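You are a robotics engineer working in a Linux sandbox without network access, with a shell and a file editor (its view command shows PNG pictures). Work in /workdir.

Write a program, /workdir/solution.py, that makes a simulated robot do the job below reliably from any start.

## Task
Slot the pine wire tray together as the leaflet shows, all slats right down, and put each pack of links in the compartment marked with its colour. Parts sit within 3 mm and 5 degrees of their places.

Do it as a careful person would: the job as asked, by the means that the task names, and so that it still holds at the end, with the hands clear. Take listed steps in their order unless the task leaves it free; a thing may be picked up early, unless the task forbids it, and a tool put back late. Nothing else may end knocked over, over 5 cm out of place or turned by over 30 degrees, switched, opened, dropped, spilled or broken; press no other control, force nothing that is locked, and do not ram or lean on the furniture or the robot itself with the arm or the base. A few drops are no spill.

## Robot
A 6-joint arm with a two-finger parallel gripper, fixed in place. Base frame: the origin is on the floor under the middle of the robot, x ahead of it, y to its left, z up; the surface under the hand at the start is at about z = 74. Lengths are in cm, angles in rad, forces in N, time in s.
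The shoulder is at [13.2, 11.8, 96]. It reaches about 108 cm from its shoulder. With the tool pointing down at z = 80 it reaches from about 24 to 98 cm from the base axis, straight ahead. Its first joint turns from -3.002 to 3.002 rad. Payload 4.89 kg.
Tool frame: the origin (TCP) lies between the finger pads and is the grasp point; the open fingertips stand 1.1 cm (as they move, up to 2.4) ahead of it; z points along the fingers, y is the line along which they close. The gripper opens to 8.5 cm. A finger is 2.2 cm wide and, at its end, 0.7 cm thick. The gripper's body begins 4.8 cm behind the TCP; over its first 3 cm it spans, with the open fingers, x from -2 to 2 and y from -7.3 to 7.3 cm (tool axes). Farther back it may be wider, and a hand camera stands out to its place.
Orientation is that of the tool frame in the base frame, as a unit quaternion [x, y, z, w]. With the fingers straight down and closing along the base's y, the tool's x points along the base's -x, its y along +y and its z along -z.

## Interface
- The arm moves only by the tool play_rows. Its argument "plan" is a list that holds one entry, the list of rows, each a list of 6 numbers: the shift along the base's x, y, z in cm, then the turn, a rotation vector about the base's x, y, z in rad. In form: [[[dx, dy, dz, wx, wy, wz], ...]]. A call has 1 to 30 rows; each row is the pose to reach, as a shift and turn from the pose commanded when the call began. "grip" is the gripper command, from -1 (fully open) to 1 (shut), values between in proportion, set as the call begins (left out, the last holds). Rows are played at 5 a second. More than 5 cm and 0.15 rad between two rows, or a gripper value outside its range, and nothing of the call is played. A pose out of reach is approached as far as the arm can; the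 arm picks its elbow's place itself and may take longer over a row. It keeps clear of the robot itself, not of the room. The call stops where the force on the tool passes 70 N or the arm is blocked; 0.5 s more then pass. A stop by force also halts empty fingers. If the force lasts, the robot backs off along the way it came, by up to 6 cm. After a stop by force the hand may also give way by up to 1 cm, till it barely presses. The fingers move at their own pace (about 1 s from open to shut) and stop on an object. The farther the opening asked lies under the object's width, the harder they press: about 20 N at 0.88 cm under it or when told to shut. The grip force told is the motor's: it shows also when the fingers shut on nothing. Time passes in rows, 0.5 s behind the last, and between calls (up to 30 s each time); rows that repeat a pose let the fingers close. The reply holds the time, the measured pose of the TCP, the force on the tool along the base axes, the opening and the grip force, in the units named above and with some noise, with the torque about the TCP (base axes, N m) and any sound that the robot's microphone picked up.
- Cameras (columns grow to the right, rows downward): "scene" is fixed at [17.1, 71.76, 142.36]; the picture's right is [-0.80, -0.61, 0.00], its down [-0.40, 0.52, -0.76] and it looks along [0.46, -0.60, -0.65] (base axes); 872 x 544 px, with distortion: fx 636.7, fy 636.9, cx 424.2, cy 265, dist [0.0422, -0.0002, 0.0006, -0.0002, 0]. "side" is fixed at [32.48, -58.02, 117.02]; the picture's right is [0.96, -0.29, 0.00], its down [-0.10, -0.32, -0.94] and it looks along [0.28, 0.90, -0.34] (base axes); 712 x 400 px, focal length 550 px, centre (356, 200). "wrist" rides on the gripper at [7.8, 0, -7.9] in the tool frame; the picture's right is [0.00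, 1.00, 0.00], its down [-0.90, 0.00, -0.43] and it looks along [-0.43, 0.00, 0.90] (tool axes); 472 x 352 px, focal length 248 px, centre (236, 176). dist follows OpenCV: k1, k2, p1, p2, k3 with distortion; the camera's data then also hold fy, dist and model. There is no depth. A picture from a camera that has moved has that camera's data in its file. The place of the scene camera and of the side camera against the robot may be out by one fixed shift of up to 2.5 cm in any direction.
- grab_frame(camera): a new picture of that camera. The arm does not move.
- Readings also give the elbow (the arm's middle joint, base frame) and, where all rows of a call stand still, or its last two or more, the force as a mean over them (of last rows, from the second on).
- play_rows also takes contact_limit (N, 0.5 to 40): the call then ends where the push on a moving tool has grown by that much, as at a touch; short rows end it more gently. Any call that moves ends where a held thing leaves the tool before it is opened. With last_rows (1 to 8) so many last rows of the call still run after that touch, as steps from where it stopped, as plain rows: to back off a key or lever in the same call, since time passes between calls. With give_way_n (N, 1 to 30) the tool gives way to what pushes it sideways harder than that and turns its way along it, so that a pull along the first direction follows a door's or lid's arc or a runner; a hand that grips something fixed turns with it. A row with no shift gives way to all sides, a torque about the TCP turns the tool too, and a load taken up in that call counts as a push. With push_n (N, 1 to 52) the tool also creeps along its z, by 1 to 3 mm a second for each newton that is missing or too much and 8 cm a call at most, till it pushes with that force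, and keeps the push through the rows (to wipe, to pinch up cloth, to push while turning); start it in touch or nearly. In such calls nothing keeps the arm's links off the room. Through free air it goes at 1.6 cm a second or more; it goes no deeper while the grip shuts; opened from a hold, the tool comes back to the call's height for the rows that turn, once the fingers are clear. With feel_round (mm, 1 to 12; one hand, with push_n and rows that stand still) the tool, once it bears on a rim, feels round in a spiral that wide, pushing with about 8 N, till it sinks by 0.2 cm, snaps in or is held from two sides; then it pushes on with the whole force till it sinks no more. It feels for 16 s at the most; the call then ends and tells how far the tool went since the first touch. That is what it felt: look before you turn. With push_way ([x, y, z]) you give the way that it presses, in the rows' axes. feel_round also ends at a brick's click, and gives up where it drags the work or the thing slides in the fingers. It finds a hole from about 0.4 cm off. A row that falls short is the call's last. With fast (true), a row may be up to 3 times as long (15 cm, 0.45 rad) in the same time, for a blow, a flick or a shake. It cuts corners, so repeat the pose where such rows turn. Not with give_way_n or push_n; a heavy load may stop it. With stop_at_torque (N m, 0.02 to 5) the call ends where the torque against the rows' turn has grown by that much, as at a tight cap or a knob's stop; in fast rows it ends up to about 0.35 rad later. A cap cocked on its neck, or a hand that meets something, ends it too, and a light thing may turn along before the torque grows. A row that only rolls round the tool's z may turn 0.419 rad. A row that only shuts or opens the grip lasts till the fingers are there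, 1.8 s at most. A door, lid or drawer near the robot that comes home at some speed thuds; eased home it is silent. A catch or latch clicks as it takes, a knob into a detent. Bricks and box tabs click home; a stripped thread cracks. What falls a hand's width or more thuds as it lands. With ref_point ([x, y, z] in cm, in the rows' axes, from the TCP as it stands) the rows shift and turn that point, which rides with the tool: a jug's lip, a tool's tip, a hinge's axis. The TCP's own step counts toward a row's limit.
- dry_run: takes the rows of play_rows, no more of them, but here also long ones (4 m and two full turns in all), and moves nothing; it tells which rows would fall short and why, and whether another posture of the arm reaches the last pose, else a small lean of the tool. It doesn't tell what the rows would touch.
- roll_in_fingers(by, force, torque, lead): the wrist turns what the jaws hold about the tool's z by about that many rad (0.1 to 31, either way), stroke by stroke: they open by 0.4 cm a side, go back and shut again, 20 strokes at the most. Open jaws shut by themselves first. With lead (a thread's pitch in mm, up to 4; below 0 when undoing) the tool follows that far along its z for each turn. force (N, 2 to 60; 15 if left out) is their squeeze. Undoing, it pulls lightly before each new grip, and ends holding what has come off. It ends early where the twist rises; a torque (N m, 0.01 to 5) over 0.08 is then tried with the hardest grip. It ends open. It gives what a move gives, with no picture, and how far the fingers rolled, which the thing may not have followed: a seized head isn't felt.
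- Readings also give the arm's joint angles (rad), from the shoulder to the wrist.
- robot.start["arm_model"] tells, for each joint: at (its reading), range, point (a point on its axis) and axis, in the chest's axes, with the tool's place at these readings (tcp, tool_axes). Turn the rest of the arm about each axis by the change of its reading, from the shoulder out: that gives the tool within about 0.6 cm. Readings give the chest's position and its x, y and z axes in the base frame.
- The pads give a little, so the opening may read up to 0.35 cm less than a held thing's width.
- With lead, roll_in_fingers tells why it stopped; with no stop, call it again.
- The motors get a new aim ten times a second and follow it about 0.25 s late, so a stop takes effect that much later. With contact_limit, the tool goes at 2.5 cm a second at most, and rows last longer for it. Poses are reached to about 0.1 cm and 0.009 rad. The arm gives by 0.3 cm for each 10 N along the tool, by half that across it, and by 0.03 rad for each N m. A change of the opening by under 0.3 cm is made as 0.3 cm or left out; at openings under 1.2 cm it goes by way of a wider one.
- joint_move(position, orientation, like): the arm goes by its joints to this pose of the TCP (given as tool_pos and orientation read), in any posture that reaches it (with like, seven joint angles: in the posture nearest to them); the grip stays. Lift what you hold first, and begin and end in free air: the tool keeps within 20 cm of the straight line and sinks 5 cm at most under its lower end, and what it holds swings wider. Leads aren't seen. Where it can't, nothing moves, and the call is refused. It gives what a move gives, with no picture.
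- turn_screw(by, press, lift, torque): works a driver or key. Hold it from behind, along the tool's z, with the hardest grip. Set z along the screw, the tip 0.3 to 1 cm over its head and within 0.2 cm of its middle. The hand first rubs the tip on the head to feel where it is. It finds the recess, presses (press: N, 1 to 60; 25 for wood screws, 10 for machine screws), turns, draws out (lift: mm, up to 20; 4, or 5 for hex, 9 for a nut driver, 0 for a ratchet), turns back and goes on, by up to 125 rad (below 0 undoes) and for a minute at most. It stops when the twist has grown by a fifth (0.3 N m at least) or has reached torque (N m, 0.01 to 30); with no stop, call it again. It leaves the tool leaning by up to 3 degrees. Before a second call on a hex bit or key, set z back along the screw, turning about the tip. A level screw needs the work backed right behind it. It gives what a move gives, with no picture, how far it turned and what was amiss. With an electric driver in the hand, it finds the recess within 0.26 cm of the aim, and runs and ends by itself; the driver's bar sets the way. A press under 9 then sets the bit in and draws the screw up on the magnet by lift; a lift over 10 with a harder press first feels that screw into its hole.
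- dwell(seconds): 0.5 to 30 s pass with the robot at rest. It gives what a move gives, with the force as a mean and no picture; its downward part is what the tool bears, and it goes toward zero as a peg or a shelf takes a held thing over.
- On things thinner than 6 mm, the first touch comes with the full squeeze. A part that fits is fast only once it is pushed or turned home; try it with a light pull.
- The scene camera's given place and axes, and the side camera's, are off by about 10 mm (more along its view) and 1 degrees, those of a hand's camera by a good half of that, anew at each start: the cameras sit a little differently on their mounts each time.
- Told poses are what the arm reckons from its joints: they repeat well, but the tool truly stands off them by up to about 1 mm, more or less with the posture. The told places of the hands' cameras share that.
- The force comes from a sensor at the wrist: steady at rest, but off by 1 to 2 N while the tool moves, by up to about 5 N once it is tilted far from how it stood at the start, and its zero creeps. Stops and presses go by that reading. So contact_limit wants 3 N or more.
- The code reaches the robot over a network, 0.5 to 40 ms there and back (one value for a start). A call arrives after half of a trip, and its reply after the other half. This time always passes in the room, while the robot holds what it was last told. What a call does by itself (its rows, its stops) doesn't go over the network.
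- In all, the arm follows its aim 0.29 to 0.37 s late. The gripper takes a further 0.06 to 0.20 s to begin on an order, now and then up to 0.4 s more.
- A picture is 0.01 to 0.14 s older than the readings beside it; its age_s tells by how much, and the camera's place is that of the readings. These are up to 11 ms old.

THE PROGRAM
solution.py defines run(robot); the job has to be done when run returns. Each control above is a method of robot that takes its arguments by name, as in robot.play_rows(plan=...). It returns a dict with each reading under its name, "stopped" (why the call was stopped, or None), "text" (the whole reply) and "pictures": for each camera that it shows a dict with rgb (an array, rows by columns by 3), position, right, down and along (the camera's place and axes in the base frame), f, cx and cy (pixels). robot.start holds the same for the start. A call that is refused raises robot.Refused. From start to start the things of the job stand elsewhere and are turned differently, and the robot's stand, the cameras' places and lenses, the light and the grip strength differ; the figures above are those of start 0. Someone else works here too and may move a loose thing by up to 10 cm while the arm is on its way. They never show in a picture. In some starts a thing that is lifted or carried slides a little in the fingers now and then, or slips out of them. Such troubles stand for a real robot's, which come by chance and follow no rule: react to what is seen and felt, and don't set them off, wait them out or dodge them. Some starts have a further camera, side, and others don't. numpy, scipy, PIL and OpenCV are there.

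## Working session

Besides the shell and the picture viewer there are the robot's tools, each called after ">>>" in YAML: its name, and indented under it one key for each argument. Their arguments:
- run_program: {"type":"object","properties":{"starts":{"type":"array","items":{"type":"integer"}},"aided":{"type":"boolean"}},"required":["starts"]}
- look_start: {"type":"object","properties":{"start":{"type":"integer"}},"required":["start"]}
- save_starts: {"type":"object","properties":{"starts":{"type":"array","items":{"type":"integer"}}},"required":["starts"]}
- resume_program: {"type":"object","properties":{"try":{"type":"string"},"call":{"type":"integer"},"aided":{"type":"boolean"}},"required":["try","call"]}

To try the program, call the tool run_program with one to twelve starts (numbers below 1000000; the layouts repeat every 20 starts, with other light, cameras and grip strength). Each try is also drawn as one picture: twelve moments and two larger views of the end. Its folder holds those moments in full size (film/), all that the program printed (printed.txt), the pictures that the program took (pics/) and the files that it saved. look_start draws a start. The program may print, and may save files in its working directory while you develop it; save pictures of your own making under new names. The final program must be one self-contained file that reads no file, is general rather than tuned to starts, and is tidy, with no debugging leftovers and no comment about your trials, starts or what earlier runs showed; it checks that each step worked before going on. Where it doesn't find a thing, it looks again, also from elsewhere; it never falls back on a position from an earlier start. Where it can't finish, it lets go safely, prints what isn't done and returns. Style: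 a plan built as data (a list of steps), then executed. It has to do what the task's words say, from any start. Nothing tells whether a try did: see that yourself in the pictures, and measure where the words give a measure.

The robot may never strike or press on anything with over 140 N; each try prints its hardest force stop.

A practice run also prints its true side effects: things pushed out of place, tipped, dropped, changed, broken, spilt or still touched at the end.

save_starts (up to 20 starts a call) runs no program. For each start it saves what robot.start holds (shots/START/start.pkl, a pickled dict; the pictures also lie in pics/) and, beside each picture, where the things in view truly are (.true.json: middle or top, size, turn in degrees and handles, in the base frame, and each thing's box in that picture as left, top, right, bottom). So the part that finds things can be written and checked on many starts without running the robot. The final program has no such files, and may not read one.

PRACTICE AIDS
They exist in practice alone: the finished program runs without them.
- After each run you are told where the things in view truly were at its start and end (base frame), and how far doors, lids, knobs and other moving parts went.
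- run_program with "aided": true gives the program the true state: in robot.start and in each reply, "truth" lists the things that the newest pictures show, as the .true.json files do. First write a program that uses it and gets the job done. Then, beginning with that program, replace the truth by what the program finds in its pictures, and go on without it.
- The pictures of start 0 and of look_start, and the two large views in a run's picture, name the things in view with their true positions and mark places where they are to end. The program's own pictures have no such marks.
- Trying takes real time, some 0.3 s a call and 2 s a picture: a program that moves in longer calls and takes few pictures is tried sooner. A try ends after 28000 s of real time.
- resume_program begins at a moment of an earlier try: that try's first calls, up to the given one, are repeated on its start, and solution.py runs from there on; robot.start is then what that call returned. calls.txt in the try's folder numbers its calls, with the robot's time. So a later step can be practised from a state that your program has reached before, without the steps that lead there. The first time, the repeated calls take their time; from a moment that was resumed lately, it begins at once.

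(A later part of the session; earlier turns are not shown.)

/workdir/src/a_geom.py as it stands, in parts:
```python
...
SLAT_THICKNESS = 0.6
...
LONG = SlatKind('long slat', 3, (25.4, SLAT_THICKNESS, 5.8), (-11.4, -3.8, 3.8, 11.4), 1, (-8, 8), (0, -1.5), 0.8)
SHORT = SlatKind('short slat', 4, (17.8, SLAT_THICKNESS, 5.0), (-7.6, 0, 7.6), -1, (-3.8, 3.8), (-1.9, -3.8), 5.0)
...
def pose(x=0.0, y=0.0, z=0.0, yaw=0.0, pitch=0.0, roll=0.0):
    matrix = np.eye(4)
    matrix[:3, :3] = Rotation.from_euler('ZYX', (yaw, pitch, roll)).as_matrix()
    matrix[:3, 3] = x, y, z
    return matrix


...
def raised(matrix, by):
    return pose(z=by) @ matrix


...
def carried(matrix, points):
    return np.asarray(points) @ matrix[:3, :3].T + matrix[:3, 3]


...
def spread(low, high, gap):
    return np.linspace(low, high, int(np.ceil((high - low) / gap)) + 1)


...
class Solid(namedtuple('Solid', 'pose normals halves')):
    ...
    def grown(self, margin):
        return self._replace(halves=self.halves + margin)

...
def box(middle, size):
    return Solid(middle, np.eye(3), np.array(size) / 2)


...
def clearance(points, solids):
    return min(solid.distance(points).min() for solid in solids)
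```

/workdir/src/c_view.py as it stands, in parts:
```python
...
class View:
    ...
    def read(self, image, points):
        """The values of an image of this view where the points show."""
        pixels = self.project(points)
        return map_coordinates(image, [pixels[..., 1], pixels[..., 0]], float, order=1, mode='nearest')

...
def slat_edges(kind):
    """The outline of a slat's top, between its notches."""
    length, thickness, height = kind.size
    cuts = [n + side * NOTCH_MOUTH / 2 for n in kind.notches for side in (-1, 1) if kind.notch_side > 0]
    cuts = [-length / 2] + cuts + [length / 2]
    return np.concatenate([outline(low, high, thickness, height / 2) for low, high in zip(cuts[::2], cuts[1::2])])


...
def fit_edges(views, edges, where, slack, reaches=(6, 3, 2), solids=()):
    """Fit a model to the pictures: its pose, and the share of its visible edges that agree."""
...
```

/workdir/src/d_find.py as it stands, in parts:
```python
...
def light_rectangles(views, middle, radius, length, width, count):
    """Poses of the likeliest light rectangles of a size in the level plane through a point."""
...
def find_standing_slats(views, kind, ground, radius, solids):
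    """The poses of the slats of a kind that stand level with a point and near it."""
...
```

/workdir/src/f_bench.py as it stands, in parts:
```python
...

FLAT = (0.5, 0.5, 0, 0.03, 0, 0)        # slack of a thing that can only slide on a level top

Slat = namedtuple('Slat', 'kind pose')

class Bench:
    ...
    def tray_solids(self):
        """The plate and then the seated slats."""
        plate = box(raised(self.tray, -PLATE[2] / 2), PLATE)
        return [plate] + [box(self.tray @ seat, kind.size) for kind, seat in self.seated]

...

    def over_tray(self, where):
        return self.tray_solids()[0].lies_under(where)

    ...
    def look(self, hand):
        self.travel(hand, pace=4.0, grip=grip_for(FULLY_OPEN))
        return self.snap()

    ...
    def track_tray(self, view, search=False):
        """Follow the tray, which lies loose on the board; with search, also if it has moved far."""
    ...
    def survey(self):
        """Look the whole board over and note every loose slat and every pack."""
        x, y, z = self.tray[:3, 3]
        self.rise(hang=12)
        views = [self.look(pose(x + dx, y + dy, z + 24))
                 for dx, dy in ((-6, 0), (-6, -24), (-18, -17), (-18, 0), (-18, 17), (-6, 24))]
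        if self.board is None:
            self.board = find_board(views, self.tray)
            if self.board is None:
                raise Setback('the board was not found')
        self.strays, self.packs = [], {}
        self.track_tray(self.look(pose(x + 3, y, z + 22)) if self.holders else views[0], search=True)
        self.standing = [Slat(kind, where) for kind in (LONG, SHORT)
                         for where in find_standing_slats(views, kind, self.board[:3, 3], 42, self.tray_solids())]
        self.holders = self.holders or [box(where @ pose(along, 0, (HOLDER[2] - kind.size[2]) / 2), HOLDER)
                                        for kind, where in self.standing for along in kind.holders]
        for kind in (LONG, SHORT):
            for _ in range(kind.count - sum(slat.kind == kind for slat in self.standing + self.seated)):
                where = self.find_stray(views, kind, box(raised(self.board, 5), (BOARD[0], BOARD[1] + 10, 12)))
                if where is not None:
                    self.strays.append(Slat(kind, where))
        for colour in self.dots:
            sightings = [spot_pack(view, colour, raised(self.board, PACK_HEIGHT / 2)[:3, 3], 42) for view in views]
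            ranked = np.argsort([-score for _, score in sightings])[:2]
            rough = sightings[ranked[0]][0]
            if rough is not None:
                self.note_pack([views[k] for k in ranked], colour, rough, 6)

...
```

```bash
cd /workdir && cat src/c_view.py src/d_find.py src/e_pack.py
```

```text
# --------------------------------------------------------------------------------- pictures

class View:
    """A picture with its camera.  mount corrects the told camera pose; blockers hide things."""

    def __init__(self, picture, mount=np.eye(4), gains=1.0, blockers=()):
        self.rgb = np.asarray(picture['rgb'], np.float32)
        self.focal = np.array([picture['f'], picture.get('fy', picture['f'])])
        self.centre = np.array([picture['cx'], picture['cy']]) - 0.5
        self.bulge = picture.get('dist', [0.0])[0]
        self.told = pose(*picture['position'])
        axes = np.transpose([picture['right'], picture['down'], picture['along']])
        self.told[:3, :3] = Rotation.from_matrix(axes).as_matrix()
        self.camera = self.told @ mount
        self.gains = np.float32(gains)
        self.blockers = list(blockers)

    @cached_property
    def pale(self):
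        """High on pine and white, low on the mat and on strong colours."""
        return self.rgb.min(2)

    @cached_property
    def hsv(self):
        return cv2.split(cv2.cvtColor(cv2.GaussianBlur(self.rgb * self.gains, (0, 0), 0.8), cv2.COLOR_RGB2HSV))

    def project(self, points, camera=None):
        local = carried(inv(self.camera if camera is None else camera), points)
        flat = local[..., :2] / np.maximum(local[..., 2:], 1e-3)
        flat *= 1 + self.bulge * np.minimum((flat ** 2).sum(-1, keepdims=True), 1)
        return flat * self.focal + self.centre

    def on_level(self, z):
        """The point at a height that each pixel shows (for a lens without distortion)."""
        pixels = np.stack(np.meshgrid(*map(np.arange, self.rgb.shape[1::-1])), -1)
        rays = np.dstack([(pixels - self.centre) / self.focal, np.ones(pixels.shape[:2])]) @ self.camera[:3, :3].T
        return self.camera[:3, 3] + rays * (z - self.camera[2, 3]) / np.minimum(rays[..., 2:], -0.01)

    def sees(self, points, solids=()):
        pixels = self.project(points)
        seen = ((pixels > 3) & (pixels < np.array(self.rgb.shape[1::-1]) - 4)).all(-1)
        for solid in self.blockers + list(solids):
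            seen[seen] = ~solid.hides(self.camera[:3, 3], points[seen])
        return seen

    def read(self, image, points):
        """The values of an image of this view where the points show."""
        pixels = self.project(points)
        return map_coordinates(image, [pixels[..., 1], pixels[..., 0]], float, order=1, mode='nearest')

    def match(self, edges, where, reach, solids):
        """Look within reach pixels for a model's edges: model points, pixels, normals, count."""
        edges = edges[self.sees(carried(where, edges[:, 0]), solids)]
        points, outward = edges[:, 0], edges[:, 1]
        pixels = self.project(carried(where, points))
        along = self.project(carried(where, points + 0.01 * np.cross(outward, (0, 0, 1)))) - pixels
        normals = unit(along[:, ::-1] * (1, -1))
        steps = np.arange(-reach - 1, reach + 1.01, 0.25)
        line = pixels[:, None] + steps[:, None] * normals[:, None]
        values = map_coordinates(self.pale, [line[..., 1], line[..., 0]], order=3, mode='nearest')
        fall = -4 * gaussian_filter1d(values ** 3, 2.5, axis=1, order=1, mode='nearest')
        before, here, after = fall[:, :-2], fall[:, 1:-1], fall[:, 2:]
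        contrast = here / (3 * np.maximum(values[:, 1:-1], 20) ** 2)
        peaks = np.where((here >= before) & (here > after) & (contrast > 3), here, 0)
        best = np.arange(len(points)), peaks.argmax(1)
        shift = steps[1:-1][best[1]] + 0.125 * ((before - after) / (before - 2 * here + after - 1e-9))[best]
        found = peaks[best] > 0
        return Match(self, points[found], (pixels + shift[:, None] * normals)[found], normals[found], len(points))


class Match(namedtuple('Match', 'view points pixels normals sought')):
    """Model points and the places across their edges at which a view shows them."""

    def misses(self, where, camera=None):
        return ((self.view.project(carried(where, self.points), camera) - self.pixels) * self.normals).sum(1)


def outline(x_low, x_high, width, z, gap=0.5):
    """Edge samples (point, direction from light to dark) round a light, level rectangle."""
    edges = [((x, side * width / 2, z), (0, side, 0))
             for side in (-1, 1) for x in spread(x_low + 0.2, x_high - 0.2, gap)]
    edges += [((x, y, z), (side, 0, 0)) for side, x in ((-1, x_low), (1, x_high))
              for y in spread(0.15 - width / 2, width / 2 - 0.15, min(gap, width / 8))]
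    return np.array(edges)


def plate_edges():
    rays = [np.array([np.cos(a), np.sin(a), 0]) for a in np.arange(0, 360, 12) * DEG]
    dots = [(np.r_[dot, 0] + DOT_RADIUS * ray, -ray) for dot in DOTS for ray in rays]
    return np.concatenate([outline(-PLATE[0] / 2, PLATE[0] / 2, PLATE[1], 0), dots])


def slat_edges(kind):
    """The outline of a slat's top, between its notches."""
    length, thickness, height = kind.size
    cuts = [n + side * NOTCH_MOUTH / 2 for n in kind.notches for side in (-1, 1) if kind.notch_side > 0]
    cuts = [-length / 2] + cuts + [length / 2]
    return np.concatenate([outline(low, high, thickness, height / 2) for low, high in zip(cuts[::2], cuts[1::2])])


def adjust(where, slack, misses, scale):
    """The pose near where with the least misses; slack tells how free each of its coords is."""
    slack = np.array(slack, float)
    free = np.diag(slack)[slack > 0]
    best = least_squares(lambda d: np.r_[misses(where @ pose(*(d @ free))), scale * d],
                         np.zeros(len(free)), loss='cauchy', f_scale=scale, max_nfev=30)
    return where @ pose(*(best.x @ free))


def fit_edges(views, edges, where, slack, reaches=(6, 3, 2), solids=()):
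    """Fit a model to the pictures: its pose, and the share of its visible edges that agree."""
    for reach in reaches:
        matches = [view.match(edges, where, reach, solids) for view in views]
        where = adjust(where, slack, lambda at: np.concatenate([m.misses(at) for m in matches]), reach / 5)
    agreeing = sum((abs(m.misses(where)) < 1).sum() for m in matches)
    return where, agreeing / max(sum(m.sought for m in matches), 20)


def level_grid(middle, radius, per_cm):
    """Points of a level square round a point; x runs along the columns and y along the rows."""
    steps = np.arange(-round(radius * per_cm), round(radius * per_cm) + 1) / per_cm
    return np.stack([*np.meshgrid(steps, steps), np.zeros((len(steps),) * 2)], -1) + middle


def shifted(plan, offset, per_cm):
    """What a plan view holds at an offset (x, y) from each of its points."""
    shift = np.float32([[1, 0, -offset[0] * per_cm], [0, 1, -offset[1] * per_cm]])
    return cv2.warpAffine(plan, shift, plan.shape[::-1])


# ---------------------------------------------------------------- finding the plate and board

def spot_plate(view, middle, radius):
    """The rough pose of the plate near a point, known by its five dark dots, or None."""
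    per_cm = 4
    grid = level_grid(middle, radius + 12, per_cm)
    plan = cv2.GaussianBlur(view.read(view.pale, grid) * view.sees(grid), (0, 0), 1)
    ways = [np.array([np.cos(a), np.sin(a)]) for a in np.arange(30, 360, 60) * DEG]
    pine = np.min([shifted(plan, (DOT_RADIUS + 0.8) * way, per_cm) for way in ways], 0)
    dot = np.max([shifted(plan, (DOT_RADIUS - 0.9) * way, per_cm) for way in ways], 0)
    dotted = cv2.GaussianBlur(np.maximum((pine - dot) / (pine + 20), 0), (0, 0), 2)
    spots = grid[(dotted == cv2.dilate(dotted, np.ones((15, 15)))) & (dotted > 0.12)] @ (1, 1j, 0)
    marks = np.array(DOTS) @ (1, 1j)
    least, found = 1.0, None
    for first, last in product(spots, spots):
        turn = (last - first) / (marks[2] - marks[0])
        centre = first - turn * marks[0]
        miss = np.sort(abs(centre + turn * marks[:, None] - spots).min(1))[4]
        if abs(abs(turn) - 1) < 0.17 and miss < least:
            eye = view.camera[:3, 3]
            place = eye + ((centre.real, centre.imag, middle[2]) - eye) / abs(turn)
            least, found = miss, pose(*place, np.angle(turn ** 2) / 2)
    return found


def calibrate(views, plate):
    """The camera's true mount and the plate's pose, from its height and views from all round."""
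    matches = []
    for view in views:
        own = spot_plate(view, plate[:3, 3], 6)
        own, agreeing = fit_edges([view], plate_edges(), plate if own is None else own,
                                  (2, 2, 2, 0.03, 0.03, 0.03), (20, 12, 6, 3) if own is None else (8, 3))
        if agreeing > 0.6:
            matches.append(view.match(plate_edges(), own, 2, ()))
    if len(matches) < len(views) - 1:
        return None

    def misses(guess):
        mount, where = pose(*guess[:6]), plate @ pose(*guess[6:8], yaw=guess[8])
        return np.concatenate([m.misses(where, m.view.told @ mount) for m in matches])

    guess = np.zeros(9)
    for scale in (3, 0.4):
        guess = least_squares(misses, guess, loss='cauchy', f_scale=scale, x_scale='jac').x
    if np.quantile(abs(misses(guess)), 0.85) > 1:
        return None
    return pose(*guess[:6]), plate @ pose(*guess[6:8], yaw=guess[8])


def read_dots(view, plate):
    """The place on the plate of the dot of each colour."""
    hue, saturation, value = view.hsv
    likeness = {colour: saturation * np.cos((hue - HUES[colour][0]) * DEG) for colour in HUES if colour != 'band'}
    dots = {}
    for colour, image in {**likeness, 'black': -value, 'white': value}.items():
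        dots[colour] = max((dot for dot in DOTS if dot not in dots.values()),
                           key=lambda dot: view.read(image, carried(plate, level_grid((*dot, 0), 1, 2))).mean())
    return dots


def white_balance(view, plate):
    """Gains for red, green and blue that take the cast out of the slate-grey mat by the plate."""
    mat = carried(plate, list(product((-12, -11, 11, 12), spread(-14, 14, 0.3), [-PLATE[2]])))
    gains = (0.96, 1.0, 1.04) / np.median([view.read(channel, mat) for channel in cv2.split(view.rgb)], 1)
    return np.clip(gains / gains[1], 0.8, 1.25)


def plan_view(views, grid, image_of):
    """The mean of what the views show on a level grid; NaN where none of them sees it."""
    weights = [view.sees(grid) / norm(grid - view.camera[:3, 3], axis=-1) ** 2 for view in views]
    total = sum(weight * view.read(image_of(view), grid) for weight, view in zip(weights, views))
    return np.float32(total / np.where(sum(weights) > 0, sum(weights), np.nan))


def find_board(views, plate):
    """The pose of the kit's board, known by the thin wooden line round its mat, or None."""
    per_cm, radius = 5, 52
    level = raised(plate, -PLATE[2])
    steps = np.arange(-radius * per_cm, radius * per_cm + 1) / per_cm
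    plan = plan_view(views, carried(level, level_grid(0, radius, per_cm)), lambda view: np.log(view.rgb[..., 0] + 20))
    best, found = 0.5, None
    for yaw in np.arange(-15, 15.1, 0.25) * DEG:
        turned = turned_plan(plan, yaw)
        scores, middle = [], []
        for image, size in ((turned, BOARD[0]), (turned.T, BOARD[1])):
            line = image - np.maximum(np.roll(image, 3, 1), np.roll(image, -3, 1))
            share = (line > 0.05).sum(0) / np.clip(np.isfinite(line).sum(0), 100, per_cm * (sum(BOARD[:2]) - size))
            both = np.sqrt(np.interp(steps - size / 2, steps, share, 0, 0) * np.interp(steps + size / 2, steps, share, 0, 0))
            scores.append(both.max())
            middle.append(steps[both.argmax()])
        if np.mean(scores) > best:
            best, found = np.mean(scores), level @ pose(*middle, yaw=yaw)
    return found


# ---------------------------------------------------------------------------- finding slats

def turned_plan(plan, yaw):
    """A plan view in a frame that is turned by yaw about its middle."""
    middle = (len(plan) - 1) / 2
    turn = cv2.getRotationMatrix2D((middle, middle), yaw / DEG, 1)
    return cv2.warpAffine(plan, turn, plan.shape, borderValue=np.nan)


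def light_rectangles(views, middle, radius, length, width, count):
    """Poses of the likeliest light rectangles of a size in the level plane through a point."""
    per_cm = 5
    grid = level_grid(middle, radius, per_cm)
    plan = plan_view(views, grid, lambda view: np.log(view.pale + 20))
    guesses = []
    for yaw in np.arange(-90, 90, 1) * DEG:
        turned = turned_plan(plan, yaw)
        scores = 0
        for offset, window, weight in (((0, width / 2), (length, 0), 0.7), ((length / 2, 0), (0, width), 0.3)):
            offset, window = np.array(offset), [int(w * per_cm) | 1 for w in window]
            fall = np.nan_to_num(shifted(turned, -0.25 * unit(offset), per_cm) - shifted(turned, 0.25 * unit(offset), per_cm))
            scores += weight * np.minimum(*(shifted(cv2.blur(np.tanh(4 * side * fall), window), side * offset, per_cm)
                                            for side in (-1, 1)))
        peaks = (scores == cv2.dilate(scores, np.ones((11, 41)))) & (scores > 0.2)
        guesses += [(score, pose(*middle, yaw) @ pose(*(place - middle))) for score, place in zip(scores[peaks], grid[peaks])]
    found = []
    for _, guess in sorted(guesses, key=lambda g: -g[0]):
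        if len(found) < count and not any(box(other, (length, 3, 1)).distance(guess[:3, 3]) < 0 for other in found):
            found.append(guess)
    return found


def find_standing_slats(views, kind, ground, radius, solids):
    """The poses of the slats of a kind that stand level with a point and near it."""
    found = []
    for top in light_rectangles(views, np.add(ground, (0, 0, kind.size[2])), radius, kind.size[0], SLAT_THICKNESS, 10):
        where, agreeing = fit_edges(views, slat_edges(kind), raised(top, -kind.size[2] / 2),
                                    (0.5, 0.5, 0, 0.03, 0, 0), (3, 2), solids)
        if agreeing > 0.75 and clearance(where[:3, 3], solids) > 0:
            found.append(where)
    return found


def stray_pine(view, tray, dots, solids):
    """Per pixel: 1 on pine that no known thing explains, 0 where nothing can be told, below 0 off pine."""
    hue, saturation, value = view.hsv
    glare = (view.rgb.max(2) > 245) & (saturation < 0.2)
    pine = np.uint8(glare | (abs(hue - 52) < 24) & (saturation < 0.5) & (value * (saturation - 0.03) > 6))
    red, near = view.rgb[..., 0], np.ones((5, 5))
    pine &= cv2.erode(pine, near) | (2 * red > cv2.erode(red, near) + cv2.dilate(red, near))
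    floor = carried(inv(tray), view.on_level(tray[2, 3]))[..., :2]
    dotted = np.any([norm(floor - dot, axis=-1) < DOT_RADIUS - 0.25 for dot in dots], 0)
    table = view.on_level(tray[2, 3] - 3)
    plain = view.sees(table, [solid.grown(0.25) for solid in solids[1:]])
    plain &= dotted | view.sees(table, [solids[0].grown(0.25)])
    return np.float32(np.where(pine, plain, -1.5) * view.sees(table))


class SlatSearch:
    """Seeks the pose, any way up, in which a slat covers the most stray pine in some views."""

    def __init__(self, kind, views, evidence, solids, region):
        self.views, self.evidence, self.solids, self.region = views, evidence, solids, region
        self.chance = np.random.default_rng(0)
        self.size = np.array(kind.size)
        body = (Halton(3, scramble=False).random(1500) - 0.5) * self.size
        notched = abs(body[:, :1] - kind.notches).min(1) < SLAT_THICKNESS / 2
        self.body = body[~(notched & (body[:, 2] * kind.notch_side > 0))]

    def cover(self, guesses, blur):
        """For rows of coords: the area of stray pine that each covers, less what sinks into solids."""
        turns = Rotation.from_euler('ZYX', guesses[:, 3:]).as_matrix()
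        points = self.body[:int(60 / blur)] @ turns.transpose(0, 2, 1) + guesses[:, None, :3]
        total = sum(100 * np.minimum(solid.distance(points[:, :40]), 0).mean(1) for solid in self.solids)
        for view, image in zip(self.views, self.evidence):
            image = np.pad(cv2.GaussianBlur(image, (0, 0), 7 * blur)[1:-1, 1:-1], 1)
            facing = abs(unit(view.camera[:3, 3] - guesses[:, None, :3]) @ turns)[:, 0]
            total += facing @ (self.size.prod() / self.size) * view.read(image, points).mean(1) / len(self.views)
        return total - 20 * np.maximum(self.region.distance(guesses[:, :3]), 0)

    def improve(self, guesses, first_blur):
        """Keep the best guesses and vary them, ever more finely; the best cover and its pose."""
        for blur in np.geomspace(first_blur, 0.07, 14):
            scores = self.cover(guesses, blur)
            best = guesses[np.argsort(-scores)[:int(100 * blur)]]
            changes = self.chance.normal(size=(int(1200 * blur), 6)) * blur * (1, 1, 1, 0.08, 0.08, 0.3)
            guesses = np.r_[best, self.chance.choice(best, len(changes)) + changes]
        return scores.max(), pose(*best[0])

    def best(self):
        """The best pose within the region, or None if no slat shows there."""
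        halves = self.region.halves
        spots = carried(self.region.pose, self.chance.uniform(-halves, halves, (int(50 * halves.prod()), 3)))
        support = sum(view.read(image, spots) for view, image in zip(self.views, self.evidence))
        spots = spots[np.argsort(-support)[:900]]
        found = []
        for roll in np.array([0, 0, 45, 90, -45, -90]) * DEG:
            yaw, along = self.chance.uniform(-0.5, 0.5, (2, 3000)) * [[np.pi], [self.size[0]]]
            x, y, z = self.chance.choice(spots, 3000).T
            guesses = np.broadcast_arrays(x + along * np.cos(yaw), y + along * np.sin(yaw), z, yaw, 0, roll)
            found.append(self.improve(np.transpose(guesses), 0.7))
        where = max(found, key=lambda result: result[0])[1]
        ways_up = [way for way in (where, where @ pose(roll=np.pi)) if way[2, 2] > -0.8]
        cover, where = max((self.improve(coords(way)[None], 0.2) for way in ways_up), key=lambda result: result[0])
        return where if cover > 2 else None


# ---------------------------------------------------------------------------- finding packs

# Hue and its tolerance in degrees, and least saturation.  'band' is a pack's paper and its copper.
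HUES = {'band': (20, 11.5, 0.21), 'red': (-8, 16, 0.45), 'yellow': (53, 10, 0.58),
        'green': (155, 25, 0.34), 'blue': (205, 20, 0.42)}
BAND_HALF, SLEEVE_HALF = 0.7, 2.55      # along a pack: band, then coloured sleeves, then copper
LYING = (1, 1, 0, 0.3, 0, 0)            # slack of a pack that lies on a known top


def soft(value, width):
    return np.clip(0.5 + value / width, 0, 1)


def tint(view, colour):
    """How surely each pixel has a colour.  Black and white are judged against nearby bands."""
    hue, saturation, value = view.hsv
    if colour in HUES:
        middle, tolerance, least = HUES[colour]
        sure = (soft(tolerance - abs((hue - middle + 180) % 360 - 180), 6)
                * soft(saturation - least, 0.1) * soft(value * saturation - 13, 10))
    else:
        band = cv2.erode(tint(view, 'band'), np.ones((5, 5))) + 1e-4
        lightness = value * cv2.blur(band, (121, 121)) / cv2.blur(band * value + 1e-4, (121, 121))
        sure = (soft(0.38 - lightness, 0.16) if colour == 'black' else
                soft(lightness - 1.0, 0.3) * soft(0.15 - saturation, 0.08))
    if colour == 'band':
        return sure
    return cv2.morphologyEx(sure, cv2.MORPH_CLOSE, np.ones((5, 5)))     # over glints and gaps


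def spot_pack(view, colour, middle, radius):
    """The rough pose of a pack, taken to lie level with a point and near it, or None; and its score."""
    per_cm = 4
    grid = level_grid(np.add(middle, (0, 0, 0.9)), radius + 3, per_cm)
    seen = view.sees(grid)
    band, sleeve = (cv2.GaussianBlur(view.read(tint(view, name), grid) * seen, (0, 0), 1) for name in ('band', colour))
    copper = np.minimum(4 * cv2.dilate(band, np.ones((3, 3))), 1)
    parts = [(band, 0), (sleeve, -1.5), (sleeve, 1.5)] + (colour == 'black') * [(copper, -2.75), (copper, 2.75)]
    best, found = 0.35, None
    for yaw in np.arange(-90, 90, 10) * DEG:
        turn = pose(yaw=yaw)[:2, :2]
        shares = [np.mean([shifted(plan, turn @ (x, y), per_cm) for y in (-0.8, 0, 0.8)], 0) for plan, x in parts]
        scores = 0.8 * np.min(shares, 0) + 0.2 * np.mean(shares, 0)
        if scores.max() > best:
            best, found = scores.max(), raised(pose(*grid.reshape(-1, 3)[scores.argmax()], yaw), -0.9)
    return found, best


def pack_face(view, where, blur, solids):
    """Points over a pack and just round it as a view sees it, and their due band and sleeve tints."""
    towards = unit(carried(inv(where), view.camera[:3, 3])[1:])
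    across = np.array([towards[1], -towards[0]])
    corners = PACK_WIDTH / 2 * np.array([(np.cos(a), np.sin(a)) for a in np.arange(6) * 60 * DEG])
    edge = corners[np.argmax(corners @ across)]
    front = corners[corners @ (-edge[1], edge[0]) > -0.01]
    front = front[np.argsort(front @ across)]
    x, side = (a.ravel() for a in np.meshgrid(spread(-2.8, 2.8, 0.15), spread(-1.7, 1.7, 0.15)))
    height = np.interp(side, front @ across, front @ towards)
    points = np.c_[x, np.outer(side, across) + np.outer(height, towards)]
    inside = soft(edge @ across - abs(side), 3 * blur)
    sleeved = soft(SLEEVE_HALF - abs(x), 3 * blur) - soft(BAND_HALF - abs(x), 3 * blur)
    seen = view.sees(carried(where, points), solids)
    return points[seen], ((inside * (1 - sleeved))[seen], (inside * sleeved)[seen])


def fit_pack(views, colour, where, slack, solids=()):
    """Fit a pack to the pictures: its pose, and how well its least agreeing part agrees (0 to 1)."""
    tints = [(tint(view, 'band'), tint(view, colour)) for view in views]
    for blur in (0.3, 0.12):
        parts = []
        for view, images in zip(views, tints):
            pixels = blur * view.focal[0] / norm((where - view.camera)[:3, 3])
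            points, dues = pack_face(view, where, blur, solids)
            parts += [(view, cv2.GaussianBlur(image, (0, 0), pixels), weight, points, due)
                      for image, weight, due in zip(images, (1, 0.5), dues)]
        where = adjust(where, slack, lambda at: np.concatenate(
            [weight * (view.read(image, carried(at, points)) - due) for view, image, weight, points, due in parts]), 0.4)
    return where, min(view.read(image, carried(where, points[due > 0.9])).sum() / max((due > 0.9).sum(), 25)
                      for view, image, _, points, due in parts)


def find_pack(views, colour, middle, radius, solids):
    """The pose of a pack that two views both show near a point, or None."""
    rough = [spot_pack(view, colour, middle, radius)[0] for view in views]
    if any(guess is None for guess in rough):
        return None
    eyes = np.array([view.camera[:3, 3] for view in views])
    rays = unit(np.array(rough)[:, :3, 3] - eyes)
    ranges = np.linalg.lstsq(np.c_[rays[0], -rays[1]], eyes[1] - eyes[0], rcond=None)[0]
    where = pose(*(eyes + ranges[:, None] * rays).mean(0), coords(rough[-1])[3])
    where, agreeing = fit_pack(views, colour, where, (1, 1, 1, 0.3, 0, 0), solids)
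    return where if agreeing > 0.45 else None
```

```bash
cd /workdir && grep -n "OFFSET" runs/012_start8/out.txt; awk '/OFFSET \(-0.3/{f=1} f{print; n++} n>60{exit}' runs/012_start8/out.txt | cut -c1-220
```

```text
96:OFFSET (0.2, 0, 0)
142:OFFSET (0.0, 0.3, 0)
190:OFFSET (0.15, -0.2, 0.8)
239:OFFSET (0.2, 0, 0)
284:OFFSET (0, 0.25, 0)
332:OFFSET (-0.3, 0.1, 0)
497:OFFSET (0.15, -0.15, 1.0)
OFFSET (-0.3, 0.1, 0)
>> over_seat <0.00 3.80 2.50|0.0 0.0 0.0>
      #173 pic 30 wrist TRUTH short notched slat [87.5, 28.5, 84.4] yaw -91.0 tilt 0 inhand [ 1.68 -0.04 -1.84]
   = fit_edges (<88.33 25.75 76.38|-1.3 0.0 0.0> 0.85)
   = over_seat <86.83 29.49 80.45|-1.3 -10.0 -0.0>
      #174 t=338.3 <86.86 29.53 85.76|-1.5 -10.0 0.1> F[-0.2, -0.4, -1.0] M[0.03, -0.03, 0.01] w0.59 {} 
      #175 t=341.1 <86.92 29.53 83.65|-1.4 -10.1 0.1> F[0.2, -0.2, 0.4] M[0.05, 0.02, 0.02] w0.59 {'cont': 8} STOP 2: the force on the tool chan
      #176 t=346.1 <86.88 29.53 83.64|-1.4 -10.4 0.1> F[-1.6, 0.5, 8.1] M[-0.12, -0.21, -0.01] w0.59 {'push': 8} 
      #177 t=350.9 <86.90 29.55 83.64|-1.5 -10.4 0.3> F[-0.7, 2.0, 8.5] M[-0.07, -0.1, -0.01] w0.59 {'push': 8} 
      #178 t=355.9 <86.87 29.59 83.65|-1.4 -10.4 0.2> F[-0.3, 1.9, 7.9] M[-0.01, -0.09, 0.01] w0.59 {'push': 8} 
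!! slot_slat the short slat did not go into its slot
>> set_down
>> free_place
   = free_place <84.34 50.05 77.48|90.1 0.0 0.0>
>> carry_over <84.34 50.05 77.48|90.1 0.0 0.0>
      #179 t=358.8 <86.87 29.46 86.43|-1.5 -10.0 0.1> F[0.1, -0.3, -0.8] M[0.02, 0.0, 0.0] w0.59 {} 
      #180 t=363.9 <85.09 43.42 86.77|65.6 -10.0 0.1> F[0.4, -0.4, -0.6] M[0.05, 0.04, 0.0] w0.59 {} 
      #181 t=366.6 <84.49 48.47 86.89|90.1 -10.1 0.1> F[0.3, -0.7, -1.0] M[0.08, 0.03, 0.0] w0.59 {} 
   = carry_over <84.44 48.46 79.05|90.1 -10.0 0.0>
      #182 t=369.6 <84.45 48.45 81.50|90.0 -10.1 0.1> F[0.6, -0.5, -0.4] M[0.05, 0.08, 0.0] w0.59 {'cont': 6} 
      #183 t=372.9 <84.48 48.44 79.04|90.1 -10.1 0.1> F[0.4, -0.1, -0.1] M[0.02, 0.0, 0.02] w0.59 {'cont': 6} STOP 4: the force on the tool chan
>> release 1.80
      #184 t=375.0 <84.48 48.43 79.05|90.1 -10.1 0.1> F[-0.3, -0.1, 0.1] M[0.0, -0.05, -0.02] w1.78 {'grip': 0.58} 
      #185 t=376.7 <84.48 47.64 83.45|90.1 -10.1 -0.0> F[0.4, -0.4, -0.3] M[0.05, 0.04, -0.01] w1.78 {} 
   = set_down <84.34 50.05 77.48|90.1 0.0 0.0>
      #186 t=378.0 <84.48 47.66 87.31|90.1 -10.1 0.1> F[0.5, -0.7, -0.5] M[0.1, 0.07, -0.01] w1.78 {} 
>> survey
      #187 t=379.7 <83.28 46.96 94.86|90.1 -10.1 -0.0> F[0.3, -0.2, -0.9] M[0.03, 0.05, -0.02] w1.78 {} 
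      #188 t=383.6 <82.38 25.76 100.35|0.1 0.2 0.1> F[0.2, -0.7, -0.4] M[0.08, 0.04, -0.01] w8.5 {'grip': -1.0} 
      #189 pic 31 wrist TRUTH long notched slat [80.8, 25.8, 78.5] yaw -91.0 tilt 0 inhand [ -1.49  -0.   -21.86]
      #190 t=386.2 <82.39 1.76 100.39|0.1 0.2 0.1> F[-0.4, -0.1, 0.1] M[0.01, -0.06, 0.0] w8.5 {'grip': -1.0} 
      #191 pic 32 wrist TRUTH short notched slat [84.5, -4.0, 77.5] yaw -90.0 tilt 0 inhand [  2.19  -5.81 -22.87]
      #192 t=388.1 <70.39 8.72 100.34|0.1 0.2 0.1> F[-0.3, -0.4, 0.1] M[0.05, -0.06, -0.02] w8.5 {'grip': -1.0} 
      #193 pic 33 wrist TRUTH green link pack [72.5, 13.5, 76.1] yaw 0.0 tilt 0 inhand [  2.22   4.73 -24.24]
      #194 t=390.2 <70.33 25.78 100.34|0.1 0.2 0.1> F[0.1, -0.4, -1.0] M[0.06, -0.02, -0.01] w8.5 {'grip': -1.0} 
      #195 pic 34 wrist TRUTH long notched slat [80.8, 25.8, 78.5] yaw -91.0 tilt 0 inhand [ 10.56  -0.04 -21.8 ]
      #196 t=392.4 <70.37 42.74 100.31|0.1 0.2 0.1> F[0.2, -0.8, -0.6] M[0.11, 0.02, -0.02] w8.5 {'grip': -1.0} 
      #197 pic 35 wrist TRUTH blue link pack [70.5, 41.1, 76.1] yaw 75.0 tilt 0 inhand [  0.22  -1.69 -24.21]
      #198 t=394.1 <78.23 47.05 100.30|0.1 0.2 0.1> F[-0.3, -0.1, 0.3] M[0.0, -0.05, -0.01] w8.5 {'grip': -1.0} 
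      #199 pic 36 wrist TRUTH short notched slat [84.5, 50.4, 77.5] yaw 0.0 tilt 0 inhand [  6.37   3.29 -22.78]
      #200 t=396.6 <89.20 25.08 98.35|0.1 0.2 0.1> F[0.4, -0.1, -0.3] M[0.01, 0.07, 0.0] w8.5 {'grip': -1.0} 
      #201 pic 37 wrist TRUTH long notched slat [88.4, 25.7, 78.5] yaw -91.0 tilt 0 inhand [ -0.72   0.58 -19.85]
   = fit_edges (<88.34 25.65 76.38|-1.3 0.0 0.0> 0.92)
   = fit_edges (<96.44 25.63 77.88|88.8 0.0 0.0> 0.97)
   = fit_edges (<84.47 -4.02 77.48|-0.2 0.0 0.0> 1.00)
   = fit_edges (<84.49 50.41 77.48|-90.1 0.0 0.0> 1.00)
   = fit_edges (<96.90 19.54 77.48|-90.6 0.0 0.0> 0.81)
   standing ['<96.44 25.63 77.88|88.8 0.0 0.0>', '<84.47 -4.02 77.48|-0.2 0.0 0.0>', '<84.49 50.41 77.48|-90.1 0.0 0.0>', '<96.90 19.54 77.48|-90.6 0.0 0.0>'] 
   strays [] 
   packs {red:<72.49 23.55 76.11|1.9 0.0 0.0> yellow:<65.06 20.32 75.11|73.1 0.0 0.0> green:<72.48 13.56 76.11|0.1 0.0 0.0> blue:<70.43 41.19 76.11|75.2 0.0 0.0> black:<72.55 28.51 76.11|0.3 0.0 0.0> white:<72.52 33.55 7
>> slot_slat short slat <0.00 3.80 2.50|0.0 0.0 0.0>
>> locate_slat short slat
      #202 t=413.5 <93.69 18.82 88.45|-90.6 0.1 -0.1> F[0.4, 0.1, 0.1] M[-0.02, 0.06, 0.0] w8.5 {'grip': -1.0} 
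      #203 pic 38 wrist TRUTH short notched slat [88.1, 14.3, 78.9] yaw -91.0 tilt 1 inhand [ 4.6  -5.52 -9.55]
   = fit_edges (<96.48 20.42 77.48|-91.1 0.0 0.0> 0.74)
   = locate_slat <96.48 20.42 77.48|-91.1 0.0 0.0>
>> choose_grasp <96.48 20.42 77.48|-91.1 0.0 0.0> (..) <0.00 3.80 2.50|0.0 0.0 0.0>
   = choose_grasp (0.37 ((17.80 0.60 5.00) <3.02 0.00 -2.80|0.0 20.0 0.0> 0.60 1.80) <96.41 16.62 79.08|88.9 -20.0 0.0> <0.00 3.80 2.50|0.0 0.0 0.0>)
>> approach (0.37 ((17.80 0.60 5.00) <3.02 0.00 -2.80|0.0 20.0 0.0> 0.60 1.80) <96.41 16.62 79.08|88.9 -20.0 0.0> <0.00 3.80 2.50|0.0 0.0 0.0>)
      #204 t=418.9 <95.61 15.71 87.53|55.6 -16.0 0.1> F[0.2, 0.1, -0.8] M[-0.01, 0.02, 0.0] w1.78 {'grip': 0.58} 
      #205 t=420.9 <96.15 15.05 87.33|88.7 -20.3 0.2> F[0.3, -0.3, 0.0] M[0.04, 0.03, 0.01] w1.78 {'grip': 0.58} 
```

```bash
cd /workdir && for r in 1 8; do echo == $r; awk '/OFFSET/{f=1;n=0} f{ if ($0 !~ /pic|fit_edges|>> over/) print; n++} />> release|!!/{f=0}' runs/012_start$r/out.txt | cut -c1-150 | head -48; done
```

```text
== 1
OFFSET (0.2, 0, 0)
   = over_seat <80.56 20.82 80.42|90.2 0.0 0.0>
      #48 t=88.1 <80.57 20.81 81.54|90.2 -0.1 0.1> F[0.2, 0.0, -0.9] M[0.02, 0.03, 0.01] w0.59 {} 
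      #49 t=90.0 <80.57 20.90 80.76|90.1 0.2 -0.1> F[0.8, 0.4, 0.2] M[0.05, 0.08, 0.02] w0.59 {'cont': 8} STOP : the force on the tool chang
      #50 t=94.9 <80.62 20.96 80.39|90.0 -0.1 -0.2> F[-0.4, 1.4, 6.9] M[0.18, 0.07, -0.03] w0.59 {'push': 8} 
>> release 1.60
OFFSET (0.0, 0.3, 0)
   = over_seat <73.25 21.00 80.41|90.2 0.0 0.0>
      #73 t=137.0 <73.27 21.04 81.56|90.0 0.3 0.2> F[-0.3, -0.4, -0.9] M[0.08, -0.04, 0.01] w0.59 {} 
      #74 t=138.5 <73.26 21.02 81.18|90.0 0.3 0.2> F[0.5, -0.4, 0.3] M[0.05, 0.03, 0.04] w0.59 {'cont': 8} STOP : the force on the tool chang
      #75 t=143.4 <73.36 21.08 81.21|90.1 0.2 -0.4> F[1.2, 0.1, 7.7] M[0.15, -0.05, -0.01] w0.59 {'push': 8} 
      #76 t=148.2 <73.35 21.14 81.19|90.2 0.3 -0.2> F[0.9, 1.9, 7.7] M[-0.05, 0.11, 0.05] w0.59 {'push': 8} 
      #77 t=153.1 <73.40 21.16 80.35|90.1 0.4 -0.1> F[-0.9, 3.9, 9.1] M[-0.05, 0.07, 0.01] w0.59 {'push': 8} 
>> release 1.60
OFFSET (0.15, -0.2, 0.8)
   = over_seat <66.03 21.30 80.39|-90.7 0.0 0.0>
      #100 t=195.1 <66.06 21.36 81.55|-90.6 0.3 -0.3> F[0.1, -0.4, -1.4] M[0.08, 0.03, 0.03] w0.59 {} 
      #101 t=196.6 <66.06 21.35 81.22|-90.6 0.3 -0.3> F[-0.2, -0.7, -0.2] M[0.12, -0.04, 0.03] w0.59 {'cont': 8} STOP : the force on the tool chang
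      #102 t=201.4 <66.13 21.38 81.20|-90.6 0.2 0.1> F[-0.7, 1.6, 8.2] M[0.08, 0.04, 0.01] w0.59 {'push': 8} 
      #103 t=206.3 <66.14 21.45 81.14|-90.6 0.1 0.1> F[0.9, 2.1, 6.6] M[-0.03, 0.1, 0.05] w0.59 {'push': 8} 
      #104 t=211.1 <66.17 21.49 80.31|-90.8 0.0 0.2> F[2.2, 4.1, 8.3] M[-0.07, 0.0, -0.09] w0.59 {'push': 8} 
>> release 1.60
OFFSET (0.2, 0, 0)
   = over_seat <71.87 32.76 80.39|-0.7 -10.0 0.0>
      #127 t=249.6 <71.93 32.78 85.76|-0.4 -9.8 -0.2> F[-0.4, -0.1, -0.8] M[0.03, -0.06, 0.05] w0.59 {} 
      #128 t=254.6 <71.94 32.76 80.38|-0.7 -9.8 -0.2> F[0.1, 0.1, 0.3] M[0.02, -0.01, 0.02] w0.59 {'cont': 8} STOP 2: the force on the tool chan
>> release 1.60
OFFSET (0, 0.25, 0)
   = over_seat <71.74 9.71 80.30|-0.7 -10.0 -0.0>
      #150 t=289.2 <71.78 9.72 85.71|-0.4 -9.8 -0.2> F[-0.3, 0.0, -0.4] M[0.01, -0.02, 0.03] w0.59 {} 
      #151 t=292.5 <71.78 9.71 82.62|-0.3 -9.4 -0.2> F[0.8, 0.9, -0.6] M[-0.01, 0.15, 0.08] w0.59 {'cont': 8} STOP 4: the force on the tool chan
      #152 t=297.4 <71.79 9.69 80.26|-0.8 -9.8 -0.0> F[-3.4, 0.7, 9.9] M[0.06, -0.06, 0.03] w0.59 {'push': 8} 
>> release 1.60
OFFSET (-0.3, 0.1, 0)
   = over_seat <72.31 24.86 80.34|-0.5 -10.0 -0.0>
      #175 t=334.3 <72.37 24.87 85.71|-0.7 -9.8 -0.1> F[-0.4, 0.1, -1.7] M[-0.01, -0.06, 0.05] w0.59 {} 
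      #176 t=337.0 <72.38 24.86 83.57|-0.7 -10.0 0.1> F[-0.8, 0.5, 1.0] M[-0.03, -0.12, 0.05] w0.59 {'cont': 8} STOP 1: the force on the tool chan
      #177 t=341.8 <72.41 24.88 83.56|-0.7 -10.4 -0.1> F[-0.2, 0.7, 7.3] M[-0.09, -0.02, -0.01] w0.59 {'push': 8} 
      #178 t=346.7 <72.33 24.96 83.55|-0.7 -10.4 0.2> F[-0.4, 3.1, 7.1] M[0.04, -0.14, 0.03] w0.59 {'push': 8} 
      #179 t=351.5 <72.33 25.00 83.56|-0.6 -10.1 0.1> F[-0.3, 2.6, 7.2] M[0.12, -0.12, 0.04] w0.59 {'push': 8} 
!! slot_slat the short slat did not go into its slot
OFFSET (0.15, -0.15, 1.0)
   = over_seat <71.84 25.14 80.41|-1.5 0.0 0.0>
      #273 t=561.3 <71.88 25.12 85.81|-1.5 -0.0 -0.1> F[0.0, -0.3, -0.8] M[0.03, 0.03, 0.02] w0.59 {} 
      #274 t=564.6 <71.97 25.12 82.74|-1.6 -0.3 -0.1> F[2.3, 0.5, -0.9] M[0.0, -0.21, 0.01] w0.59 {'cont': 8} STOP 4: the force on the tool chan
      #275 t=569.5 <71.99 25.11 82.66|-1.6 -0.1 0.0> F[3.2, 0.2, 7.5] M[0.02, 0.15, -0.01] w0.59 {'push': 8} 
      #276 t=574.3 <71.86 25.13 81.00|-1.4 -0.2 -0.1> F[0.4, 0.6, 0.4] M[0.0, -0.17, 0.1] w0.59 {'push': 8} 
      #277 t=579.2 <71.90 25.23 80.32|-1.5 -0.1 0.0> F[1.1, 1.0, 7.5] M[0.17, 0.01, 0.06] w0.59 {'push': 8} 
== 8
OFFSET (0.2, 0, 0)
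   = over_seat <95.59 24.39 80.44|89.9 -20.0 0.0>
      #48 t=91.3 <95.61 24.35 81.63|89.9 -20.0 0.1> F[0.4, -0.4, 0.2] M[0.0, 0.07, 0.02] w0.59 {} 
      #49 t=93.6 <95.61 24.38 80.43|90.0 -19.9 0.0> F[-0.6, -0.9, 5.1] M[-0.02, 0.07, 0.01] w0.59 {'cont': 8} 
>> release 1.60
OFFSET (0.0, 0.3, 0)
   = over_seat <87.67 27.60 80.40|-90.1 -5.0 0.0>
      #72 t=136.5 <87.71 27.58 81.56|-90.1 -4.8 0.1> F[0.0, -0.3, -0.4] M[0.04, 0.01, -0.01] w0.59 {} 
      #73 t=138.1 <87.72 27.61 81.18|-90.1 -4.8 0.1> F[-0.2, -0.2, 0.5] M[0.01, -0.02, 0.0] w0.59 {'cont': 8} STOP : the force on the tool chang
      #74 t=143.0 <87.72 27.62 81.18|-90.3 -4.8 0.4> F[0.2, 1.0, 8.3] M[-0.09, -0.05, 0.01] w0.59 {'push': 8} 
      #75 t=147.9 <87.79 27.70 80.31|-90.1 -4.3 0.2> F[0.1, 2.9, 6.9] M[0.25, 0.02, 0.04] w0.59 {'push': 8} 
>> release 1.60
OFFSET (0.15, -0.2, 0.8)
   = over_seat <80.48 27.72 80.41|-91.0 -15.0 0.0>
      #98 t=190.9 <80.49 27.68 81.59|-91.1 -14.9 0.1> F[-0.7, 0.5, -0.5] M[-0.06, -0.1, 0.02] w0.59 {} 
      #99 t=192.5 <80.53 27.69 81.20|-91.1 -14.8 0.1> F[-0.7, -0.2, 0.8] M[0.13, -0.13, 0.03] w0.59 {'cont': 8} STOP : the force on the tool chang
      #100 t=197.4 <80.53 27.76 81.19|-91.1 -14.9 0.4> F[0.2, 0.8, 7.6] M[0.04, -0.07, 0.04] w0.59 {'push': 8} 
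      #101 t=202.3 <80.55 27.86 81.20|-91.0 -15.0 0.2> F[-1.3, 3.0, 7.4] M[-0.13, -0.03, 0.01] w0.59 {'push': 8} 
      #102 t=207.2 <80.60 27.84 80.40|-91.4 -15.0 0.4> F[0.8, 2.0, 8.6] M[-0.08, -0.06, -0.06] w0.59 {'push': 8} 
>> release 1.60
OFFSET (0.2, 0, 0)
   = over_seat <86.36 37.38 80.40|-1.5 -10.0 0.0>
      #125 t=247.6 <86.39 37.39 85.74|-1.2 -9.9 0.2> F[0.0, 0.3, -0.8] M[-0.07, -0.02, -0.01] w0.59 {} 
      #126 t=252.7 <86.42 37.38 80.37|-1.2 -9.9 0.2> F[-0.7, -0.3, 5.7] M[-0.07, 0.35, 0.02] w0.59 {'cont': 8} 
>> release 1.60
OFFSET (0, 0.25, 0)
   = over_seat <86.03 14.31 80.49|-1.5 -10.0 -0.0>
      #148 t=287.4 <86.09 14.31 85.81|-1.5 -10.2 0.0> F[0.2, 0.3, -1.2] M[-0.06, 0.0, -0.01] w0.59 {} 
      #149 t=290.4 <86.03 14.31 82.93|-1.5 -10.0 0.0> F[0.0, 0.1, 1.1] M[0.01, 0.1, -0.01] w0.59 {'cont': 8} STOP 3: the force on the tool chan
      #150 t=295.3 <86.06 14.33 82.93|-1.5 -10.1 0.0> F[-0.9, 0.3, 7.0] M[-0.05, 0.22, -0.01] w0.59 {'push': 8} 
      #151 t=300.2 <86.04 14.39 80.48|-1.5 -10.2 0.1> F[1.6, 1.7, 6.8] M[0.1, 0.31, -0.03] w0.59 {'push': 8} 
>> release 1.60
OFFSET (-0.3, 0.1, 0)
   = over_seat <86.83 29.49 80.45|-1.3 -10.0 -0.0>
      #174 t=338.3 <86.86 29.53 85.76|-1.5 -10.0 0.1> F[-0.2, -0.4, -1.0] M[0.03, -0.03, 0.01] w0.59 {} 
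      #175 t=341.1 <86.92 29.53 83.65|-1.4 -10.1 0.1> F[0.2, -0.2, 0.4] M[0.05, 0.02, 0.02] w0.59 {'cont': 8} STOP 2: the force on the tool chan
      #176 t=346.1 <86.88 29.53 83.64|-1.4 -10.4 0.1> F[-1.6, 0.5, 8.1] M[-0.12, -0.21, -0.01] w0.59 {'push': 8} 
      #177 t=350.9 <86.90 29.55 83.64|-1.5 -10.4 0.3> F[-0.7, 2.0, 8.5] M[-0.07, -0.1, -0.01] w0.59 {'push': 8} 
      #178 t=355.9 <86.87 29.59 83.65|-1.4 -10.4 0.2> F[-0.3, 1.9, 7.9] M[-0.01, -0.09, 0.01] w0.59 {'push': 8} 
!! slot_slat the short slat did not go into its slot
OFFSET (0.15, -0.15, 1.0)
!! over_seat the tray is not where it was
```

```bash
cd /workdir && python - <<'EOF'
import re
def sub(path, old, new):
    s=open(path).read(); assert s.count(old)==1,(path,old,s.count(old)); open(path,'w').write(s.replace(old,new))
sub('src/d_find.py','''    """The poses of the slats of a kind that stand level with a point and near it."""
    found = []
    for top in light_rectangles(views, np.add(ground, (0, 0, kind.size[2])), radius, kind.size[0], SLAT_THICKNESS, 10):
        where, agreeing = fit_edges(views, slat_edges(kind), raised(top, -kind.size[2] / 2),
                                    (0.5, 0.5, 0, 0.03, 0, 0), (3, 2), solids)
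        if agreeing > 0.75 and clearance(where[:3, 3], solids) > 0:
            found.append(where)
    return found
''','''    """The poses of the slats of a kind that stand level with a point and near it, the surest first."""
    length, thickness, height = kind.size
    foot = [(along, 0, 0.5 - height / 2) for along in spread(-length / 2, length / 2, 0.5)]
    found = []
    for top in light_rectangles(views, np.add(ground, (0, 0, height)), radius, length, thickness, 14):
        where, agreeing = fit_edges(views, slat_edges(kind), raised(top, -height / 2), FLAT, (3, 2), solids)
        if agreeing > 0.75 and clearance(carried(where, foot), solids) > 0:
            found.append((agreeing, where))
    return [where for _, where in sorted(found, key=lambda fit: -fit[0])]
''')
sub('src/f_bench.py','''FLAT = (0.5, 0.5, 0, 0.03, 0, 0)        # slack of a thing that can only slide on a level top

''','')
sub('src/c_view.py','''# --------------------------------------------------------------------------------- pictures

''','''# --------------------------------------------------------------------------------- pictures

FLAT = (0.5, 0.5, 0, 0.03, 0, 0)        # slack of a thing that can only slide on a level top


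''')
sub('src/f_bench.py','''        self.strays, self.packs = [], {}
        self.track_tray(self.look(pose(x + 3, y, z + 22)) if self.holders else views[0], search=True)
        self.standing = [Slat(kind, where) for kind in (LONG, SHORT)
                         for where in find_standing_slats(views, kind, self.board[:3, 3], 42, self.tray_solids())]
''','''        self.standing, self.strays, self.packs = [], [], {}
        self.track_tray(self.look(pose(x + 3, y, z + 22)) if self.holders else views[0], search=True)
        for kind in (LONG, SHORT):
            known = self.tray_solids() + [box(where, other.size).grown(0.8) for other, where in self.standing]
            found = find_standing_slats(views, kind, self.board[:3, 3], 42, known) if self.missing(kind) else []
            self.standing += [Slat(kind, where) for where in found[:self.missing(kind)]]
''')
sub('src/f_bench.py','''            for _ in range(kind.count - sum(slat.kind == kind for slat in self.standing + self.seated)):
''','''            for _ in range(self.missing(kind)):
''')
sub('src/f_bench.py','''    def over_tray(self, where):''','''    def missing(self, kind):
        return kind.count - sum(slat.kind == kind for slat in self.standing + self.strays + self.seated)

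    def over_tray(self, where):''')
EOF
cat > sub.py <<'EOF'
def sub(path, old, new):
    s=open(path).read(); assert s.count(old)==1,(path,old,s.count(old)); open(path,'w').write(s.replace(old,new))
EOF
cat an2.py | head -30; ls runs | tail -30
```

```text
from dev import *
# spontaneous moves of packs / plate
for d in sorted(glob.glob('runs/'+sys.argv[1]+'_start*')):
    L=load(d+'/log.pkl'); last={}
    for k,o in enumerate(L):
        H=hand_pose(o['tool'])
        for t in o.get('truth') or []:
            if 'pack' in t['name'] or 'floor' in t['name']:
                c=np.array(t['centre']); p=last.get(t['name'])
                if p is not None and norm(c-p[0])>0.8 and c[2]<77 and p[0][2]<77: print(d,t['name'],p[1],p[0],'->',k,o['tag'],c)
                last[t['name']]=c,k
005_start3
005_start4
006_start10
006_start11
006_start14
006_start15
006_start19
006_start6
006_start7
006_start9
007_start7
008_start7
009_start0
009_start8
010_start1
010_start10
010_start12
010_start13
010_start15
010_start16
010_start17
010_start2
010_start3
010_start5
010_start6
010_start8
011_start0
011_start1
012_start1
012_start8
```

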